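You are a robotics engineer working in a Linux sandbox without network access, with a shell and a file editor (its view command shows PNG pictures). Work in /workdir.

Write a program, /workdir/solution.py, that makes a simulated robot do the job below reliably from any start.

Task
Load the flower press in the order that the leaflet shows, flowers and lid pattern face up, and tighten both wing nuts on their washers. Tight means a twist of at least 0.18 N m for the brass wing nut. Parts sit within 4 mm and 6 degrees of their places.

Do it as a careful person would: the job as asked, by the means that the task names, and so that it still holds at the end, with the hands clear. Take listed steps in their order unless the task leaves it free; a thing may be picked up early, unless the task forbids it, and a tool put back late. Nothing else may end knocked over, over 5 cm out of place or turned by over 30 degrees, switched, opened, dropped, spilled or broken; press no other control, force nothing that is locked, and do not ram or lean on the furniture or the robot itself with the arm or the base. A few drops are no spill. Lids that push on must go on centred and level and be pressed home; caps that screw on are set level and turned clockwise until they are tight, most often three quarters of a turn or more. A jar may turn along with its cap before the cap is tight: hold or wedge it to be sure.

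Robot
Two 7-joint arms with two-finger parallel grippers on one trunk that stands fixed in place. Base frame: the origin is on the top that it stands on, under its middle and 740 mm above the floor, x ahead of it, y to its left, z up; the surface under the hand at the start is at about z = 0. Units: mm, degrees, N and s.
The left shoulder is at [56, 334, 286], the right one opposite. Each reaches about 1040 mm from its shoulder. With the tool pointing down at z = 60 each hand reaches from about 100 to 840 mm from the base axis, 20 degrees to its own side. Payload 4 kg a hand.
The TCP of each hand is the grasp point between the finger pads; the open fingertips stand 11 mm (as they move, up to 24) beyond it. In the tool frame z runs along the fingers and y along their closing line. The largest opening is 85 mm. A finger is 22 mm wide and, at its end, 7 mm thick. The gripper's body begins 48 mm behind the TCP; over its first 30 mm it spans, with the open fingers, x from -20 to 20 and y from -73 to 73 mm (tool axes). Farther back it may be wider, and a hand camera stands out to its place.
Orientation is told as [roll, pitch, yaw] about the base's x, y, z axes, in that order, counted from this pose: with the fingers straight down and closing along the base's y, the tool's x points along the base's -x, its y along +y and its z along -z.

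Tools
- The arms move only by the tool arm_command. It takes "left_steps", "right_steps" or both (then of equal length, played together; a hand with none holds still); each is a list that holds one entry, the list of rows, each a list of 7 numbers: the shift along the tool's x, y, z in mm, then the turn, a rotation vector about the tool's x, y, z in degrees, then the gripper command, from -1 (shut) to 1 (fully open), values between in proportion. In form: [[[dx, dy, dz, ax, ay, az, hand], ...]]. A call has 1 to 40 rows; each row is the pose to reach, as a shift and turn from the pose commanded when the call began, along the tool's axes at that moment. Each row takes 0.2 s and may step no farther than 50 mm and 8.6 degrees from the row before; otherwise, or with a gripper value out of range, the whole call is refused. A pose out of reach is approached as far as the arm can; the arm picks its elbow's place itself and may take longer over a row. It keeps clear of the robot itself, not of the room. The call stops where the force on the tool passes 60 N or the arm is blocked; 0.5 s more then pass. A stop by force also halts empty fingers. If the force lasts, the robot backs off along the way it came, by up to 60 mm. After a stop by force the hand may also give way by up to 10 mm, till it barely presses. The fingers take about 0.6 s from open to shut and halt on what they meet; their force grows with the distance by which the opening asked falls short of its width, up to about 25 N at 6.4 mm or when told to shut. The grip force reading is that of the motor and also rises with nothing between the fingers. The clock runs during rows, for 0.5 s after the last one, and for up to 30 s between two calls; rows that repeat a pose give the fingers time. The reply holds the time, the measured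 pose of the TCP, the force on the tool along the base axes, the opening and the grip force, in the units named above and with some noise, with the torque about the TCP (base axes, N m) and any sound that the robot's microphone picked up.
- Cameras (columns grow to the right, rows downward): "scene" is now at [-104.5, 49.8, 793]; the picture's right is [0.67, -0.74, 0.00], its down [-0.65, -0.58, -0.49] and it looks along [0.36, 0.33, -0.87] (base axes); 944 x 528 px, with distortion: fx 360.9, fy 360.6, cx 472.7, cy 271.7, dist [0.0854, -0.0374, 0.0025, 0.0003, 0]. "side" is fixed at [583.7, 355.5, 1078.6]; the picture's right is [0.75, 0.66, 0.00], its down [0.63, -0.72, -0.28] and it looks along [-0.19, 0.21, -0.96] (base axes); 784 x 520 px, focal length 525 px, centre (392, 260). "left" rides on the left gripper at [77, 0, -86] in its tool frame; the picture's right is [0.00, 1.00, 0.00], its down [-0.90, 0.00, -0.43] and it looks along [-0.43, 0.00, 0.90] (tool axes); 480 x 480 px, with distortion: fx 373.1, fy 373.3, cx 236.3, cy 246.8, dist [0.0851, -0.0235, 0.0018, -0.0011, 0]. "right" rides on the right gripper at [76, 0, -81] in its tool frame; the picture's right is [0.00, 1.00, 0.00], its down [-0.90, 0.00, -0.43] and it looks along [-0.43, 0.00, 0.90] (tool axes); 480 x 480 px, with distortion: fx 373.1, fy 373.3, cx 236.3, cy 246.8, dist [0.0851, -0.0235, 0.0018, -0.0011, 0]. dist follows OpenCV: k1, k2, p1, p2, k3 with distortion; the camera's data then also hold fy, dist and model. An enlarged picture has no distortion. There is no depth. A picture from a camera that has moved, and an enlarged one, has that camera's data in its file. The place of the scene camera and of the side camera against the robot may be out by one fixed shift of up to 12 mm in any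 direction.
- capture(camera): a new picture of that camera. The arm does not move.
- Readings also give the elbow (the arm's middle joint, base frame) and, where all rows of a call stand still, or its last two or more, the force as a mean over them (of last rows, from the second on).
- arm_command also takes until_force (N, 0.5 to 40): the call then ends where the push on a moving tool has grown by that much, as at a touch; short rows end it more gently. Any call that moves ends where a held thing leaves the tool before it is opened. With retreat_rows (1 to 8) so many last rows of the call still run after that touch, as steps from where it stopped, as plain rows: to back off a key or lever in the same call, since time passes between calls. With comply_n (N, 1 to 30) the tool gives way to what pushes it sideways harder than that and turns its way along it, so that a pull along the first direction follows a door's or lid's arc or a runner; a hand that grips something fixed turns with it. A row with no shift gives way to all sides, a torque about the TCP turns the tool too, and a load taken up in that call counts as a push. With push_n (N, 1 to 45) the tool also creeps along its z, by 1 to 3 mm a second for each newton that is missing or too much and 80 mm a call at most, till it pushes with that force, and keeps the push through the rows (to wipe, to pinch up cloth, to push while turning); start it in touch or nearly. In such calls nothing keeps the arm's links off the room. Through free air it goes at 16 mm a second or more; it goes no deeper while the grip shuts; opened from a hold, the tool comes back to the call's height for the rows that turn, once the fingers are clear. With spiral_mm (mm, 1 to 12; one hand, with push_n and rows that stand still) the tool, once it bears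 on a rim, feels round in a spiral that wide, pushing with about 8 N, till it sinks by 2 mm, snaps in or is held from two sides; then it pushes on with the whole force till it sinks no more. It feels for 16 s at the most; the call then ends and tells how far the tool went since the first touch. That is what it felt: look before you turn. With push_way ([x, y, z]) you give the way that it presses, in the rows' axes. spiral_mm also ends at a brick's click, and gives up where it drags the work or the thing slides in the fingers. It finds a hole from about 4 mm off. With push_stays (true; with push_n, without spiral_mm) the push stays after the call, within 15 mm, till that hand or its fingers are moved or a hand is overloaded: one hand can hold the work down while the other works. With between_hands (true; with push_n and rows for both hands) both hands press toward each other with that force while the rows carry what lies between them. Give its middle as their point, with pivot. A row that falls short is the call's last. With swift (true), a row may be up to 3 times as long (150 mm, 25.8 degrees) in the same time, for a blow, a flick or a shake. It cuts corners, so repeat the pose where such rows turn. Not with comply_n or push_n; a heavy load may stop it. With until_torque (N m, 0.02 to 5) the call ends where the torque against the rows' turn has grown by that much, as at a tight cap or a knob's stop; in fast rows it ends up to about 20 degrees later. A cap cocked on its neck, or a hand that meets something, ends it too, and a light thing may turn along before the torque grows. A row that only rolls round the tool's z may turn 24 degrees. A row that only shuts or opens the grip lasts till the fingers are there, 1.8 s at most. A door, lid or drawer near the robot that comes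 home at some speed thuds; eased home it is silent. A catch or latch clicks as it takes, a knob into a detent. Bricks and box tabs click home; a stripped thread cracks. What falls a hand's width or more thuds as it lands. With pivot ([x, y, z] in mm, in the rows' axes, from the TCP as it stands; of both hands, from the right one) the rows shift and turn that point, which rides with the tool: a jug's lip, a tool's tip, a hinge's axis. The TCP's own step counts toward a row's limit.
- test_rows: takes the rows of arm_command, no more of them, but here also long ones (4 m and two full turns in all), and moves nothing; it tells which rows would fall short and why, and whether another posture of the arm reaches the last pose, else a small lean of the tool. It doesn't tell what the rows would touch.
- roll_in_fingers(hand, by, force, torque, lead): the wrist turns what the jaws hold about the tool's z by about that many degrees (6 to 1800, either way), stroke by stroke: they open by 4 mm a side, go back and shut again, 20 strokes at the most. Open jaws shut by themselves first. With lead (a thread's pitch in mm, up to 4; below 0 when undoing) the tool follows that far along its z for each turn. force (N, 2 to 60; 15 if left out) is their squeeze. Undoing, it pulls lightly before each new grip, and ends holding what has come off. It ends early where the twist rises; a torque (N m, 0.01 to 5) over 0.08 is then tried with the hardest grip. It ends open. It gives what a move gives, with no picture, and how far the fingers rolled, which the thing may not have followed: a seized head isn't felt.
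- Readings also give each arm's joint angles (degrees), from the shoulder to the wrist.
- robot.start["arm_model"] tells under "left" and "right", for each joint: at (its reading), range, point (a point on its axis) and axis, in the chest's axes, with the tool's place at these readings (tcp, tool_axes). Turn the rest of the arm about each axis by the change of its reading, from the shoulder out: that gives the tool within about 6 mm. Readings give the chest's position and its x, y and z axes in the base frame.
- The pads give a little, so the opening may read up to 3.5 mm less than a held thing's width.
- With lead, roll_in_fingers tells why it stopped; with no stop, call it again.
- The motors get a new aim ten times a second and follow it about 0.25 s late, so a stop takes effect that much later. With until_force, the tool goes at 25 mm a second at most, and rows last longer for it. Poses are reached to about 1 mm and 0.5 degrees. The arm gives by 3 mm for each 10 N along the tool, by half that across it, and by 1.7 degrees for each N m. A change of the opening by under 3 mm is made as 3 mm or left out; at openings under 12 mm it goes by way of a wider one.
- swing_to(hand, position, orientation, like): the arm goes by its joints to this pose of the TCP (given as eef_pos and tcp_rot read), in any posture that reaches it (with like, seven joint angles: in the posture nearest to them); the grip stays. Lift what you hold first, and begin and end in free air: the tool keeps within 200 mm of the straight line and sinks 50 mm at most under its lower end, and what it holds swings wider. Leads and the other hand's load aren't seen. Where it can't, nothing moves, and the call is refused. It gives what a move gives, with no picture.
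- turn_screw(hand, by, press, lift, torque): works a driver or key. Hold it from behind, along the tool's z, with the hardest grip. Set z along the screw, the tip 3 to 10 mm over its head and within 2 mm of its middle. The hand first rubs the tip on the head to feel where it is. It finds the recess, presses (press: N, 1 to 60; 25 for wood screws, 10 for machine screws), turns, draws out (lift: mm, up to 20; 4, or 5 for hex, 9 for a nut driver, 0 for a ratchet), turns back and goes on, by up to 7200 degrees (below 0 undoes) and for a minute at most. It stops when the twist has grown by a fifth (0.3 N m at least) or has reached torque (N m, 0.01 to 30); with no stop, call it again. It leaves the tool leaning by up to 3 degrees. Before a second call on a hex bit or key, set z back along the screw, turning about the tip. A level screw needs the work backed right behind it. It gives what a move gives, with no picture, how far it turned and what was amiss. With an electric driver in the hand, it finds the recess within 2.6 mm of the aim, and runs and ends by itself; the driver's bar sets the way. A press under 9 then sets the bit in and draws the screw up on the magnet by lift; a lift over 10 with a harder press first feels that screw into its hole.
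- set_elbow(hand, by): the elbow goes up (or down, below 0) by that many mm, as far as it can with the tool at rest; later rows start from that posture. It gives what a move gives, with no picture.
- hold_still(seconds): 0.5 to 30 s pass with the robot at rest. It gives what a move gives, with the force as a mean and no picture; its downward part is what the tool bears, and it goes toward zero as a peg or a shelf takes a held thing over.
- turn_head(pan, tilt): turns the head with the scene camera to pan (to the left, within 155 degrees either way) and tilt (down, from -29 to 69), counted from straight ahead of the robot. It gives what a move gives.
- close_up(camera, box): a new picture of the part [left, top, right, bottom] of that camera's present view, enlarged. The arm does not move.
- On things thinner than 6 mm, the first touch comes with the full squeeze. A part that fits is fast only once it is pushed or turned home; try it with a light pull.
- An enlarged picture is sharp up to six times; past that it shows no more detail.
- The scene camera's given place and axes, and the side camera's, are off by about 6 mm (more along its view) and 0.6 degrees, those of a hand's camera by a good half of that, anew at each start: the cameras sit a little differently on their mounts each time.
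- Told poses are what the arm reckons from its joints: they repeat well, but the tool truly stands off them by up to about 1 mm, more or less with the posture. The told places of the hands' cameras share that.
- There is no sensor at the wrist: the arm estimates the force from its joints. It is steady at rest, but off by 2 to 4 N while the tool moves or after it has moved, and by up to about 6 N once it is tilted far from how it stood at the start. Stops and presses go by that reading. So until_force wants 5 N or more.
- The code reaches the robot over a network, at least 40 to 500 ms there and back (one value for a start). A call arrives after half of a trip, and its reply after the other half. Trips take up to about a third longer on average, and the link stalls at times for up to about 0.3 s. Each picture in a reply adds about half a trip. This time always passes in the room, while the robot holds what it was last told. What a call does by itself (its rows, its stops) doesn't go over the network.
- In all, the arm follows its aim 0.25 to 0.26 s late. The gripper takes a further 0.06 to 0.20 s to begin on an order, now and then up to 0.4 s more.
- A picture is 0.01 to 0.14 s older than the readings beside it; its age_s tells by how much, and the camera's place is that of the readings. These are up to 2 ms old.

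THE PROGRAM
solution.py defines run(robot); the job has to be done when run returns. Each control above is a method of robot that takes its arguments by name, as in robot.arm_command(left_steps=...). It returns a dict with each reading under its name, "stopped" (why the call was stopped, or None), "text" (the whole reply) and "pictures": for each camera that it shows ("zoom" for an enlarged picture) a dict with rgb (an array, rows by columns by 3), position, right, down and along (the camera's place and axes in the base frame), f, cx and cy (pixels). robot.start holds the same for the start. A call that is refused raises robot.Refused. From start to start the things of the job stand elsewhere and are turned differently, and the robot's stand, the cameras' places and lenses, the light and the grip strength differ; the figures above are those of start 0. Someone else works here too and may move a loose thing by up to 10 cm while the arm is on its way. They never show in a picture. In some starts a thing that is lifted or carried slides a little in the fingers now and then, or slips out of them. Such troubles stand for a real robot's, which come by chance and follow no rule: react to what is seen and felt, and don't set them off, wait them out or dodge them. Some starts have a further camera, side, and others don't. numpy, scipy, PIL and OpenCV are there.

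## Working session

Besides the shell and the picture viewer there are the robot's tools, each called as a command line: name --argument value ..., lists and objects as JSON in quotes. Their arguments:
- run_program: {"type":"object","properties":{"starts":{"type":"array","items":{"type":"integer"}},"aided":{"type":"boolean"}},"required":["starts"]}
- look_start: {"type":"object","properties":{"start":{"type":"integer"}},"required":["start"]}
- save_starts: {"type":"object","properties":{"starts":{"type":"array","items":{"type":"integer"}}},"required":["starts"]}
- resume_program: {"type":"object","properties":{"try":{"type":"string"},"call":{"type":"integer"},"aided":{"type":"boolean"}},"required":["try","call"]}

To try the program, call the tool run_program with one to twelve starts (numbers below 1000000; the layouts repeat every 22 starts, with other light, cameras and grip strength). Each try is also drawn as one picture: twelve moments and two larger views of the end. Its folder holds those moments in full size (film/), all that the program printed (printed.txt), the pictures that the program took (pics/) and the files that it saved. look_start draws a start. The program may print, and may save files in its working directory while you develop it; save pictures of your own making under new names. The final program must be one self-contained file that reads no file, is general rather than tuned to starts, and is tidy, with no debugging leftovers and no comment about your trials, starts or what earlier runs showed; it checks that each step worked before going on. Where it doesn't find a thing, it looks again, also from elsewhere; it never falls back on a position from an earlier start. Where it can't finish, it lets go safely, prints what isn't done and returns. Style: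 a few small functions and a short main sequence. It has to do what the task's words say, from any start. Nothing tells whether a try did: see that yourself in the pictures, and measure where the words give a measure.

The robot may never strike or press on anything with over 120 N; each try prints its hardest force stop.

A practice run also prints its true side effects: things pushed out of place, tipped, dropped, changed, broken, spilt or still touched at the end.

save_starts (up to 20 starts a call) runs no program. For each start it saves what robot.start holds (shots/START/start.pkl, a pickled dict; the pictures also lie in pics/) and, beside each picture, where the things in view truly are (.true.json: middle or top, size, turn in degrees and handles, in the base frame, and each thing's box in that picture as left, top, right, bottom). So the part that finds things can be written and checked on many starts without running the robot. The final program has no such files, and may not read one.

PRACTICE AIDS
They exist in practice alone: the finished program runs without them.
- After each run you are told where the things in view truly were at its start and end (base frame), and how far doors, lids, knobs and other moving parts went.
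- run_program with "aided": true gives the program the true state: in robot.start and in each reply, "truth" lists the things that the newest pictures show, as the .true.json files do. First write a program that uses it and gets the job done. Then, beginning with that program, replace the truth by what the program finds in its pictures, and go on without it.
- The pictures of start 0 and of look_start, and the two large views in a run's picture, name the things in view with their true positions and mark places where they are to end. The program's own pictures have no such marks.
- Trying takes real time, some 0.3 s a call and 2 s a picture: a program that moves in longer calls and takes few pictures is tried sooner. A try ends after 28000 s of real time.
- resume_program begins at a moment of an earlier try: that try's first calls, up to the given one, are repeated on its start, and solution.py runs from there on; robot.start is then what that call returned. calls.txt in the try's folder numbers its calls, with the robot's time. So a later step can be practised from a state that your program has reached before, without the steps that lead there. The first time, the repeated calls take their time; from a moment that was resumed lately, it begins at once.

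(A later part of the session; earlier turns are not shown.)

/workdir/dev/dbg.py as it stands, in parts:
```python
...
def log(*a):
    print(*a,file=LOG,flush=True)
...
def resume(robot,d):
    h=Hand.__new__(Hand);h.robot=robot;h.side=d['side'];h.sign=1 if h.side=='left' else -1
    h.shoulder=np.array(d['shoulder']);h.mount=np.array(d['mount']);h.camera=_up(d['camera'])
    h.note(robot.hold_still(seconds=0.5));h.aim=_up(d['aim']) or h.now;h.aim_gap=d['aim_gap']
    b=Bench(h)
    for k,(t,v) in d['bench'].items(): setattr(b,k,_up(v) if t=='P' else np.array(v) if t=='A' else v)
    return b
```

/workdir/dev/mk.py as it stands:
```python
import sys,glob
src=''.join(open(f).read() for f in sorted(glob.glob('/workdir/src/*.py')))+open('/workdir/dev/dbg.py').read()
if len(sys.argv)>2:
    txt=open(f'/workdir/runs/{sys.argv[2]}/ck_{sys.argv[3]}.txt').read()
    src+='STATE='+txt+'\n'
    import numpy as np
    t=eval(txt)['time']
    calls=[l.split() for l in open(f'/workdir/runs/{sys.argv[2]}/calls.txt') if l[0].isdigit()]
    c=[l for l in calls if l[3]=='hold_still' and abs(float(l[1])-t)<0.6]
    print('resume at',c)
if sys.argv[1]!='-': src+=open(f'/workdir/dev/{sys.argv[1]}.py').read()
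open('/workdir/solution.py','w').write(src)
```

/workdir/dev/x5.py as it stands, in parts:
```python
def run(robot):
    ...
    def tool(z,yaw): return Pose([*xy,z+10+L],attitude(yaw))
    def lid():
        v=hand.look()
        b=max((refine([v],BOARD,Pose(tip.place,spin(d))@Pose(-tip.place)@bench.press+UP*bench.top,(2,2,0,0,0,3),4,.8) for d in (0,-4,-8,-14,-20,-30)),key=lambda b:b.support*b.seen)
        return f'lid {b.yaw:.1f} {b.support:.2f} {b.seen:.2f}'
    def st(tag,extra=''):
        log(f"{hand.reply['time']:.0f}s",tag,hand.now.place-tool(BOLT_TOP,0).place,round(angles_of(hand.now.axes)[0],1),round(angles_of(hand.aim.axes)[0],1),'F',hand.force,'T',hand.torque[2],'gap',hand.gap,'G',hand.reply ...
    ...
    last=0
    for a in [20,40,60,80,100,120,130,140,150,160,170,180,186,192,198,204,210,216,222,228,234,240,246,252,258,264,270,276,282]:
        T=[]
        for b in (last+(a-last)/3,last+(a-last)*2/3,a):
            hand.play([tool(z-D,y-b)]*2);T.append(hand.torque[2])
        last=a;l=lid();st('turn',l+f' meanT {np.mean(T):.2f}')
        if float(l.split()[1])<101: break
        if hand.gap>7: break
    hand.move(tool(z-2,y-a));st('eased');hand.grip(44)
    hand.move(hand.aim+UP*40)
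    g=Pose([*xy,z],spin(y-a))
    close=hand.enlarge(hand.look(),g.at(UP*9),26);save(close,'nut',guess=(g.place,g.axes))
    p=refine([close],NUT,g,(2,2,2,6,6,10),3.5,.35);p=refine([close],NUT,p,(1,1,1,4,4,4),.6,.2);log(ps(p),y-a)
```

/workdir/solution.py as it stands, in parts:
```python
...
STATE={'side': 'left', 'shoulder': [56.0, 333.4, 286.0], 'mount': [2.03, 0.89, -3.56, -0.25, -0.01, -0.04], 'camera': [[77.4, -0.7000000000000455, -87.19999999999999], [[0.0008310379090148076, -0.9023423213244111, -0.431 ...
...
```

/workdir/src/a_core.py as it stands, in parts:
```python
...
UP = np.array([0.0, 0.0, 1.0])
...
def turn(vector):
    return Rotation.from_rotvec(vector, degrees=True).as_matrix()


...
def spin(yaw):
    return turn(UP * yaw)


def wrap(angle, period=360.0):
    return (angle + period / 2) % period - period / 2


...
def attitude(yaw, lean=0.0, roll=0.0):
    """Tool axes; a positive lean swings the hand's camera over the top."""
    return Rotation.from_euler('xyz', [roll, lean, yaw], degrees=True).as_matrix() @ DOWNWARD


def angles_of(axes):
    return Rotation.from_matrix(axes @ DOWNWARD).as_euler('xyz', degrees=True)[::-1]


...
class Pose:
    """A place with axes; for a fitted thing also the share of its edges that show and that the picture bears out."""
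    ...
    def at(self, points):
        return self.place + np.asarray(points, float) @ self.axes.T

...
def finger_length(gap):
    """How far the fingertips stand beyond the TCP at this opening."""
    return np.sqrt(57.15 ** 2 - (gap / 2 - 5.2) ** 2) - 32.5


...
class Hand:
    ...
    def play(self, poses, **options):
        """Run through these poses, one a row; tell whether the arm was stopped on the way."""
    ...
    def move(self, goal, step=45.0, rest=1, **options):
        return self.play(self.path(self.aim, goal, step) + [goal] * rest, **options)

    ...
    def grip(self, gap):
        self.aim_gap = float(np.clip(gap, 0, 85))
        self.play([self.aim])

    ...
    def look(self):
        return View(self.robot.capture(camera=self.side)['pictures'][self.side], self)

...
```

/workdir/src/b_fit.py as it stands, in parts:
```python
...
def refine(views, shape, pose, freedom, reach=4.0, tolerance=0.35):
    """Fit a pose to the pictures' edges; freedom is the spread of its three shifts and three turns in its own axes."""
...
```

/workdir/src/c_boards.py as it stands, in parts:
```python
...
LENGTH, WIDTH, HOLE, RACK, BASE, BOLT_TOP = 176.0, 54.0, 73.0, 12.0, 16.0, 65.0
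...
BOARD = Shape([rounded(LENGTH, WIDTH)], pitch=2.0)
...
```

```bash
cd /workdir; d=$(ls -d runs/* | tail -1); echo $d; sed 's/np.float64//g' $d/log.txt | grep -v '^  board' | tr -s ' ' | cut -c1-200 | head -44
```

```text
runs/023_start0
547s shut [ 0.28 -0.42 -8.36] -122.8 -123.0 F [0.5 0.9 0.3] T 0.1 gap 3.1 G 20.5 [] 
550s pushed [ 0.88 -0.02 -10.36] -122.8 -123.0 F [-8.3 -4.8 43.1] T 0.08 gap 3.1 G 21.0 [] lid 110.8 0.99 0.46
553s turn [ 1.28 0.28 -10.46] -142.9 -143.0 F [-8. -5.4 41.3] T 0.1 gap 3.1 G 20.5 [] lid 111.1 1.00 0.43 meanT 0.04
556s turn [ 1.58 0.68 -10.66] -163.0 -163.0 F [-6.4 -3.3 40.5] T -0.01 gap 3.1 G 20.6 [] lid 111.2 1.00 0.32 meanT 0.06
560s turn [ 1.88 0.78 -10.66] 177.1 177.0 F [-6.3 -3.8 40. ] T -0.01 gap 3.1 G 20.3 [] lid 111.2 0.90 0.35 meanT -0.01
563s turn [ 2.18 0.68 -10.56] 156.9 157.0 F [-7.1 -3.3 40.4] T 0.02 gap 3.1 G 20.9 [] lid 111.2 1.00 0.31 meanT 0.04
567s turn [ 2.38 0.78 -10.56] 137.1 137.0 F [-6.4 -3.1 38.7] T -0.03 gap 3.1 G 20.2 [] lid 111.3 0.97 0.28 meanT -0.03
570s turn [ 2.58 0.68 -10.96] 116.9 117.0 F [-5.9 -1.5 37.1] T -0.05 gap 3.1 G 20.7 [] lid 111.5 0.97 0.28 meanT -0.01
573s turn [ 2.78 0.78 -10.96] 107.3 107.0 F [-5.3 -2.2 37.4] T 0.06 gap 3.1 G 20.9 [] lid 111.7 0.97 0.29 meanT -0.03
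576s turn [ 2.98 0.78 -10.96] 97.0 97.0 F [-5.2 -2.4 36.8] T 0.09 gap 3.1 G 21.1 [] lid 111.4 0.97 0.34 meanT 0.14
580s turn [ 3.28 1.08 -10.76] 86.9 87.0 F [-5. -1.1 37. ] T -0.06 gap 3.1 G 20.6 [] lid 111.7 0.94 0.29 meanT -0.01
583s turn [ 3.48 1.08 -10.86] 77.2 77.0 F [-4.4 -1.4 36.8] T 0.17 gap 3.1 G 20.4 [] lid 111.6 0.86 0.28 meanT 0.11
587s turn [ 3.58 1.18 -10.86] 67.0 67.0 F [-3.3 -0.8 35.9] T 0.12 gap 3.1 G 21.0 [] lid 111.6 0.90 0.35 meanT 0.07
590s turn [ 3.68 1.18 -10.86] 57.1 57.0 F [-3.6 -2.4 36.8] T 0.08 gap 3.1 G 20.9 [] lid 111.7 0.94 0.41 meanT 0.01
593s turn [ 3.58 1.38 -10.76] 51.4 51.0 F [-3.7 -1.9 36.3] T -0.08 gap 3.1 G 21.2 [] lid 111.5 0.95 0.37 meanT 0.05
597s turn [ 3.78 1.48 -10.76] 45.1 45.0 F [-3.1 -3. 36.5] T 0.34 gap 3.1 G 20.6 [] lid 111.5 0.96 0.35 meanT 0.24
600s turn [ 3.88 1.58 -10.76] 39.4 39.0 F [-2.6 -1.5 36.9] T 0.23 gap 3.1 G 20.3 [] lid 111.5 0.95 0.33 meanT 0.24
603s turn [ 4.08 1.58 -10.76] 33.6 33.0 F [-3.4 -2.8 36.2] T 0.29 gap 3.1 G 21.1 [] lid 111.4 0.85 0.34 meanT 0.23
607s turn [ 4.08 1.68 -10.76] 27.5 27.0 F [-2.1 -1.6 36.8] T 0.22 gap 3.1 G 21.0 [] lid 111.3 0.82 0.36 meanT 0.27
610s turn [ 4.08 1.78 -10.76] 21.7 21.0 F [-1.7 -0.1 35.8] T 0.25 gap 3.6 G 20.8 [] lid 110.9 0.84 0.41 meanT 0.21
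614s turn [ 4.18 1.78 -10.86] 15.8 15.0 F [-1.7 0.3 35.7] T 0.27 gap 3.6 G 20.4 [] lid 110.1 0.76 0.46 meanT 0.26
617s turn [ 4.48 1.78 -10.96] 9.6 9.0 F [-1.7 -0.1 37.1] T 0.2 gap 3.6 G 20.9 [] lid 111.6 0.79 0.46 meanT 0.18
620s turn [ 4.58 1.88 -10.96] 3.7 3.0 F [-2.3 0.6 37.7] T 0.32 gap 3.6 G 20.9 [] lid 107.6 1.00 0.44 meanT 0.27
624s turn [ 4.68 1.88 -10.86] -2.2 -3.0 F [-1.3 0.7 36.9] T 0.36 gap 3.6 G 21.1 [] lid 106.2 0.99 0.45 meanT 0.25
627s turn [ 4.78 1.98 -10.86] -8.4 -9.0 F [-1. 0.3 37.1] T 0.23 gap 3.6 G 20.8 [] lid 104.3 0.99 0.45 meanT 0.29
630s turn [ 4.88 1.98 -10.96] -14.2 -15.0 F [-1.4 1. 36.9] T 0.31 gap 3.6 G 20.9 [] lid 102.3 1.00 0.46 meanT 0.32
634s turn [ 5.08 1.98 -11.06] -20.2 -21.0 F [-0.9 2.4 37. ] T 0.31 gap 3.6 G 20.9 [] lid 98.8 1.00 0.46 meanT 0.22
635s eased [ 0.68 0.28 -10.76] -20.9 -21.0 F [4.2 2. 1.8] T -0.09 gap 3.1 G 20.2 [] 
[449.11 531.61 55.31] ypr[-20.84 0.09 0.05] s0.95/1.00 -381.0
```

```bash
cd /workdir
python - <<'EOF'
s=open('dev/x5.py').read()
a=s.index("    D=20");b=s.index("    hand.move(tool(z-2")
s=s[:a]+'''    off=np.zeros(3)
    for D in (6,12,17,21,23):
        hand.move(tool(z-D,y)+off,step=3,rest=2);st('pushed',str(off))
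        off[:2]+=hand.force[:2]/2.5
    last=0
    for a in [40,80,120,160,180,200,220,240,260,280,300]:
        T=[];G=[]
        for b in (a-3,a-2,a-1,a):
            hand.play([tool(z-D,y-c)+off for c in np.linspace(last,b,int((b-last)/12)+2)[1:]]+[tool(z-D,y-b)+off]);T.append(hand.torque[2]);last=b
            G.append(wrap(angles_of(hand.now.axes)[0]-y+b))
        l=lid();st('turn',l+f' meanT {np.mean(T):.2f} lag {np.mean(G):.2f}')
        if float(l.split()[1])<95: break
'''+s[b:]
open('dev/x5.py','w').write(s)
EOF
python dev/mk.py x5 021_start0 near
```

```text
resume at [['432', '539.3', 's', 'hold_still']]
```

resume_program --try "021_start0" --call 432

```text
start 0: the program ran to its end; ended at 600 s after 60 calls; force stops 0; side effects: none; picture: runs/024_start0/film.png
truly, at the start (base frame, mm): flower press base middle [422.0, 599.0, 33.0], turned 111.0 degrees; corrugated card layer middle [643.0, 649.0, 14.0], turned -176.0 degrees; blue daisy blotter middle [179.0, 503.0, 14.0], turned 175.0 degrees; corrugated card layer middle [185.0, 586.0, 14.0], turned 175.0 degrees; cream fern blotter middle [648.0, 566.0, 14.0], turned -176.0 degrees; corrugated card layer middle [653.0, 483.0, 14.0], turned -176.0 degrees; pink viola blotter middle [192.0, 669.0, 14.0], turned 175.0 degrees; corrugated card layer middle [172.0, 421.0, 14.0], turned 175.0 degrees; wooden press lid middle [658.0, 400.0, 17.0], turned -176.0 degrees; steel washer middle [457.0, 402.0, 16.0], turned 170.0 degrees; steel washer middle [408.0, 411.0, 16.0], turned 170.0 degrees; brass wing nut middle [350.0, 379.0, 6.0], turned -67.0 degrees; brass wing nut middle [342.0, 650.0, 6.0], turned 93.0 degrees; flower press leaflet middle [451.0, 209.0,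 133.0], turned 173.0 degrees; ribbed drying rack middle [182.0, 545.0, 6.0], turned 175.0 degrees; white tray middle [580.0, -35.0, 12.0], turned 0.0 degrees
truly, at the end (base frame, mm): flower press base middle [447.0, 603.0, 33.0], turned 91.0 degrees; corrugated card layer middle [447.0, 603.0, 25.0], turned -89.0 degrees; blue daisy blotter middle [447.0, 603.0, 22.0], turned -89.0 degrees; corrugated card layer middle [448.0, 603.0, 33.0], turned -89.0 degrees; cream fern blotter middle [447.0, 603.0, 29.0], turned -89.0 degrees; corrugated card layer middle [448.0, 603.0, 18.0], turned -89.0 degrees; pink viola blotter middle [447.0, 604.0, 37.0], turned -89.0 degrees; corrugated card layer middle [447.0, 604.0, 41.0], turned -89.0 degrees; wooden press lid middle [447.0, 603.0, 48.0], turned 91.0 degrees; steel washer middle [445.0, 676.0, 54.0], turned 90.0 degrees; steel washer middle [448.0, 530.0, 54.0], turned 89.0 degrees; brass wing nut middle [350.0, 379.0, 6.0], turned -67.0 degrees; brass wing nut middle [448.0, 530.0, 64.0], turned 157.0 degrees; hardware block middle [433.0, 407.0, 8.0], turned 170.0 degrees; ribbed drying rack middle [651.0, 525.0, 6.0], turned -176.0 degrees; ribbed drying rack middle [182.0, 545.0, 6.0], turned 175.0 degrees
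```

```bash
cd /workdir; d=$(ls -d runs/* | tail -1); echo $d; sed 's/np.float64//g' $d/log.txt | grep -v '^  board' | tr -s ' ' | cut -c1-200 | head -44
```

```text
runs/024_start0
547s shut [ 0.38 0.18 -8.36] -122.7 -123.0 F [0.5 0.6 0.4] T 0.14 gap 3.1 G 20.5 [] 
549s pushed [ 0.48 0.28 -8.46] -122.7 -123.0 F [-2.9 -1.4 15.8] T 0.14 gap 3.1 G 20.5 [] [0. 0. 0.]
550s pushed [ 0.48 0.48 -10.16] -122.8 -123.0 F [-1.3 -1.3 23.8] T 0.13 gap 3.1 G 20.2 [] [-1.16 -0.56 0. ]
552s pushed [ 0.48 0.58 -10.26] -122.7 -123.0 F [-2.6 -2.4 35.1] T 0.14 gap 3.1 G 21.0 [] [-1.68 -1.08 0. ]
553s pushed [ 0.58 0.58 -10.36] -122.7 -123.0 F [-3.8 -1.6 41.2] T 0.11 gap 3.1 G 20.8 [] [-2.72 -2.04 0. ]
554s pushed [ 0.38 0.48 -10.36] -122.7 -123.0 F [-0.9 -1.2 44.3] T 0.14 gap 3.1 G 20.7 [] [-4.24 -2.68 0. ]
559s turn [ 0.68 0.28 -10.56] -162.6 -163.0 F [-0.4 -0.5 45. ] T -0.02 gap 3.1 G 20.3 [] lid 110.9 1.00 0.32 meanT -0.00 lag 0.20
564s turn [ 0.78 0.08 -10.66] 157.2 157.0 F [-1.3 -0.4 43.5] T 0.19 gap 3.1 G 20.4 [] lid 110.7 0.99 0.31 meanT 0.11 lag 0.20
569s turn [ 0.58 -0.42 -10.86] 117.1 117.0 F [-3.1 0.4 42.3] T 0.04 gap 3.1 G 20.6 [] lid 110.8 0.98 0.28 meanT 0.03 lag 0.20
574s turn [ 0.58 -0.42 -10.96] 77.2 77.0 F [-3.2 0.2 41.8] T -0.01 gap 3.1 G 21.4 [] lid 110.8 0.98 0.28 meanT 0.02 lag 0.30
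578s turn [ 0.58 -0.32 -10.96] 57.4 57.0 F [-3.3 -0.8 42.7] T -0.03 gap 3.1 G 20.9 [] lid 110.8 0.95 0.42 meanT 0.07 lag 0.35
583s turn [ 0.68 -0.22 -11.06] 37.5 37.0 F [-3.4 0.2 41.9] T 0.15 gap 3.1 G 21.0 [] lid 110.4 0.97 0.32 meanT 0.13 lag 0.50
587s turn [ 0.68 -0.12 -11.06] 17.7 17.0 F [-3.3 1.7 42.2] T 0.3 gap 3.6 G 21.4 [] lid 108.6 0.83 0.46 meanT 0.18 lag 0.70
592s turn [ 0.88 -0.12 -11.06] -2.5 -3.0 F [-3.3 3. 43. ] T 0.3 gap 3.6 G 20.5 [] lid 106.1 1.00 0.45 meanT 0.29 lag 0.58
596s turn [ 1.78 -0.52 -10.86] -22.4 -23.0 F [ 0. 4. 42.5] T 0.21 gap 3.6 G 20.5 [] lid 92.7 0.99 0.46 meanT 0.21 lag 0.72
598s eased [ -0.12 -0.52 -10.66] -23.0 -23.0 F [ 0.7 -0.2 2.3] T 0.02 gap 3.1 G 21.3 [] 
[448.32 530.51 55.1 ] ypr[-22.53 0.09 0.01] s0.95/1.00 -383.0
```

```bash
cd /workdir; cat > dev/x6.py <<'EOF'
def run(robot):
    bench=resume(robot,STATE);hand=bench.hand
    tip=bench.press@Pose([-HOLE,0,BOLT_TOP])
    xy=hand.aim.place[:2].copy();L=finger_length(4)
    P=[bench.press.yaw]
    def tool(z,yaw,lean=0): return Pose([*xy,z+10],turn(spin(P[0])@[0,lean,0])@attitude(yaw))@Pose([0,0,-L])
    def lid():
        v=hand.look()
        b=max((refine([v],BOARD,Pose([*hand.now.at([0,0,L])[:2],53],spin(P[0]+d))@Pose([HOLE,0,0]),(2,2,0,0,0,3),4,.8) for d in (0,-4,-8,-12,-16,-20,-25,-30,-35,-40,-45,4,8,12,16,20,25,30,35)),key=lambda b:b.support*b.seen)
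        P[0]=b.yaw
        return b
    def st(tag,extra=''):
        log(f"{hand.reply['time']:.0f}s",tag,hand.now.place-tool(BOLT_TOP,0).place,angles_of(hand.now.axes).round(1),'F',hand.force,'T',hand.torque,'gap',hand.gap,(hand.reply['stopped'] or '')[:50],[l for l in hand.reply['text'].split('\n') if 'sound' in l or 'hear' in l],extra)
    y=-123.0;z=55.3
    hand.move(tool(z-1,45.8+9));hand.grip(44)
    hand.play([tool(z+1.5,y-a) for a in np.linspace(180,0,9)]+[tool(z+1.5,y)])
    hand.grip(0)
    hand.move(tool(z-6,y),step=3)
    hand.play([tool(z-6,y-a) for a in np.linspace(0,170,9)]);y-=170
    hand.move(tool(z-1,y));hand.grip(44)
    hand.play([tool(z+1.5,y+a) for a in np.linspace(0,180,9)]);y+=180
    hand.grip(0)
    per=np.array([-4.6,-3.1,0])/23
    def go(D,y0,y1,lean,step):
        return hand.play([tool(z-D,c,lean)+per*D for c in np.linspace(y0,y1,int(abs(y1-y0)/step)+2)[1:]]+[tool(z-D,y1,lean)+per*D])
    for D,lean,step in ((22,0,23),(22,3,4),(22,3,23),(22,-3,23),(22,6,23),(27,3,23),(12,3,23)):
        hand.move(tool(z-D,y,lean)+per*D,step=4,rest=2)
        b=lid();st(f'== {D} {lean} {step} pushed',f'lid {b.yaw:.1f}')
        y1=y-wrap(y-b.yaw+59,180)-90
        go(D,y,y1,lean,step);y=y1
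        b=lid();st('   tight',f'lid {b.yaw:.1f} {b.support:.2f} PAST {-wrap(y-b.yaw+59,180)%180:.1f}')
        for k in range(3):
            y1=y+min((-wrap(y-b.yaw+59,180)+20)%180-10,100)
            if y1-y<4: break
            go(D,y,y1,lean,23);y=y1
            b=lid();log(f'   loosened lid {b.yaw:.1f} {b.support:.2f} past {(-wrap(y-b.yaw+59,180)+20)%180-20:.1f}',hand.torque[2])
    hand.move(tool(z-2,y));hand.grip(44)
    hand.move(hand.aim+UP*40)
EOF
python dev/mk.py x6 021_start0 near
```

```text
resume at [['432', '539.3', 's', 'hold_still']]
```

resume_program --try "021_start0" --call 432

```text
start 0: the program ran to its end; ended at 618 s after 58 calls; force stops 0; side effects: none; picture: runs/025_start0/film.png
truly, at the start (base frame, mm): flower press base middle [422.0, 599.0, 33.0], turned 111.0 degrees; corrugated card layer middle [643.0, 649.0, 14.0], turned -176.0 degrees; blue daisy blotter middle [179.0, 503.0, 14.0], turned 175.0 degrees; corrugated card layer middle [185.0, 586.0, 14.0], turned 175.0 degrees; cream fern blotter middle [648.0, 566.0, 14.0], turned -176.0 degrees; corrugated card layer middle [653.0, 483.0, 14.0], turned -176.0 degrees; pink viola blotter middle [192.0, 669.0, 14.0], turned 175.0 degrees; corrugated card layer middle [172.0, 421.0, 14.0], turned 175.0 degrees; wooden press lid middle [658.0, 400.0, 17.0], turned -176.0 degrees; steel washer middle [457.0, 402.0, 16.0], turned 170.0 degrees; steel washer middle [408.0, 411.0, 16.0], turned 170.0 degrees; brass wing nut middle [350.0, 379.0, 6.0], turned -67.0 degrees; brass wing nut middle [342.0, 650.0, 6.0], turned 93.0 degrees; flower press leaflet middle [451.0, 209.0, 133.0], turned 173.0 degrees; ribbed drying rack middle [182.0, 545.0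, 6.0], turned 175.0 degrees; white tray middle [580.0, -35.0, 12.0], turned 0.0 degrees
truly, at the end (base frame, mm): flower press base middle [507.0, 574.0, 33.0], turned 38.0 degrees; corrugated card layer middle [507.0, 574.0, 25.0], turned -143.0 degrees; blue daisy blotter middle [507.0, 574.0, 22.0], turned -143.0 degrees; corrugated card layer middle [507.0, 573.0, 33.0], turned -142.0 degrees; cream fern blotter middle [506.0, 573.0, 29.0], turned -143.0 degrees; corrugated card layer middle [507.0, 573.0, 18.0], turned -142.0 degrees; pink viola blotter middle [508.0, 574.0, 37.0], turned -142.0 degrees; corrugated card layer middle [507.0, 574.0, 41.0], turned -142.0 degrees; wooden press lid middle [507.0, 574.0, 48.0], turned 38.0 degrees; steel washer middle [448.0, 530.0, 54.0], turned 35.0 degrees; brass wing nut middle [350.0, 379.0, 6.0], turned -67.0 degrees; brass wing nut middle [449.0, 529.0, 64.0], turned 168.0 degrees; hardware block middle [433.0, 407.0, 8.0], turned 170.0 degrees; ribbed drying rack middle [654.0, 524.0, 6.0], turned -177.0 degrees; ribbed drying rack middle [182.0, 545.0, 6.0], turned 175.0 degrees; flower press leaflet middle [451.0, 209.0, 133.0], turned 173.0 degrees
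```

```bash
cd /workdir; d=$(ls -d runs/* | tail -1); echo $d; sed 's/np.float64//g' $d/log.txt | grep -v '^  board' | tr -s ' ' | cut -c1-200 | head -44
```

```text
runs/025_start0
560s == 22 0 23 pushed [ -0.02 -0.32 -10.76] [-113. 0.5 0.9] F [-2.8 -2.7 42.8] T [-0.22 0.06 -0.04] gap 3.1 [] lid 110.7
563s tight [ 1.08 3.08 -11.16] [142.6 0.5 -1.1] F [-3. 3.5 39.9] T [-0.06 0.12 0.24] gap 3.6 [] lid 91.6 0.97 PAST 70.9
 loosened lid 129.4 1.00 past 27.8 -0.3
 loosened lid 129.4 1.00 past -10.0 -0.29
570s == 22 3 4 pushed [ 0.68 0.48 -10.86] [-99.7 -1.3 3.2] F [ 1.2 -2.1 40.3] T [ 0.02 0.23 -0.22] gap 3.6 [] lid 129.5
577s tight [ 0.48 0.88 -10.96] [161.7 3.1 0.8] F [-0.9 -2.5 38.9] T [-0.03 0.41 0.62] gap 4.0 [] lid 128.7 0.98 PAST 89.3
 loosened lid 129.2 1.00 past -9.5 -0.12
581s == 22 3 23 pushed [ 0.68 0.58 -10.76] [-100.7 -1.3 3.3] F [ 3.5 -0.9 41.9] T [ 0.01 0.2 -0.1 ] gap 3.6 [] lid 129.2
584s tight [ 0.38 0.88 -10.96] [161.7 2.9 0.8] F [-0.8 -2.3 39.4] T [0.01 0.32 0.68] gap 4.4 [] lid 128.9 0.98 PAST 89.7
 loosened lid 129.0 1.00 past -9.9 -0.14
588s == 22 -3 23 pushed [ 2.08 -1.02 -10.86] [-100. 2.4 -0.9] F [ 0.6 0.7 40.8] T [-0.56 -0.04 -0.22] gap 3.1 [] lid 129.1
591s tight [ 4.68 0.98 -10.66] [160.7 -1.3 -2.8] F [ 1.4 4.4 37.5] T [-0.33 -0.24 0.2 ] gap 3.6 [] lid 87.8 0.92 PAST 48.8
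 loosened lid 89.0 1.00 past -8.8 -0.03
595s == 22 6 23 pushed [ 3.68 4.48 -10.76] [-141.3 -1.7 4.8] F [ 3.3 0.6 37.1] T [ 0.4 -0.05 -0.02] gap 3.6 [] lid 89.0
597s tight [ 2.88 0.38 -10.76] [121. 4.7 1.6] F [ 0.2 -3. 40.3] T [0.04 0.22 0.55] gap 4.0 [] lid 69.3 0.91 PAST 70.3
 loosened lid 69.4 0.99 past -9.9 -0.1
602s == 27 3 23 pushed [ 3.18 -1.12 -10.86] [-160. -0.6 2.2] F [-1. -3.2 48.8] T [-0.35 0.29 -0.17] gap 3.6 [] lid 69.3
604s tight [ 3.38 -0.72 -11.06] [101.6 1.6 0.2] F [-0.1 -0.9 49.4] T [0.25 0.01 0.6 ] gap 4.0 [] lid 69.0 0.97 PAST 89.6
 loosened lid 69.1 1.00 past -9.9 -0.23
609s == 12 3 23 pushed [ 3.08 -0.92 -10.76] [-160.2 -0.9 2.4] F [ 3.1 -2.5 19.1] T [-0.08 -0.19 -0.22] gap 3.6 [] lid 69.1
612s tight [ -0.52 -2.42 -10.96] [100.8 2.3 1.3] F [-3.3 -4.4 24.1] T [-0.02 0.36 0.47] gap 4.0 [] lid 37.5 0.88 PAST 58.5
 loosened lid 37.5 0.98 past -10.0 -0.14
```

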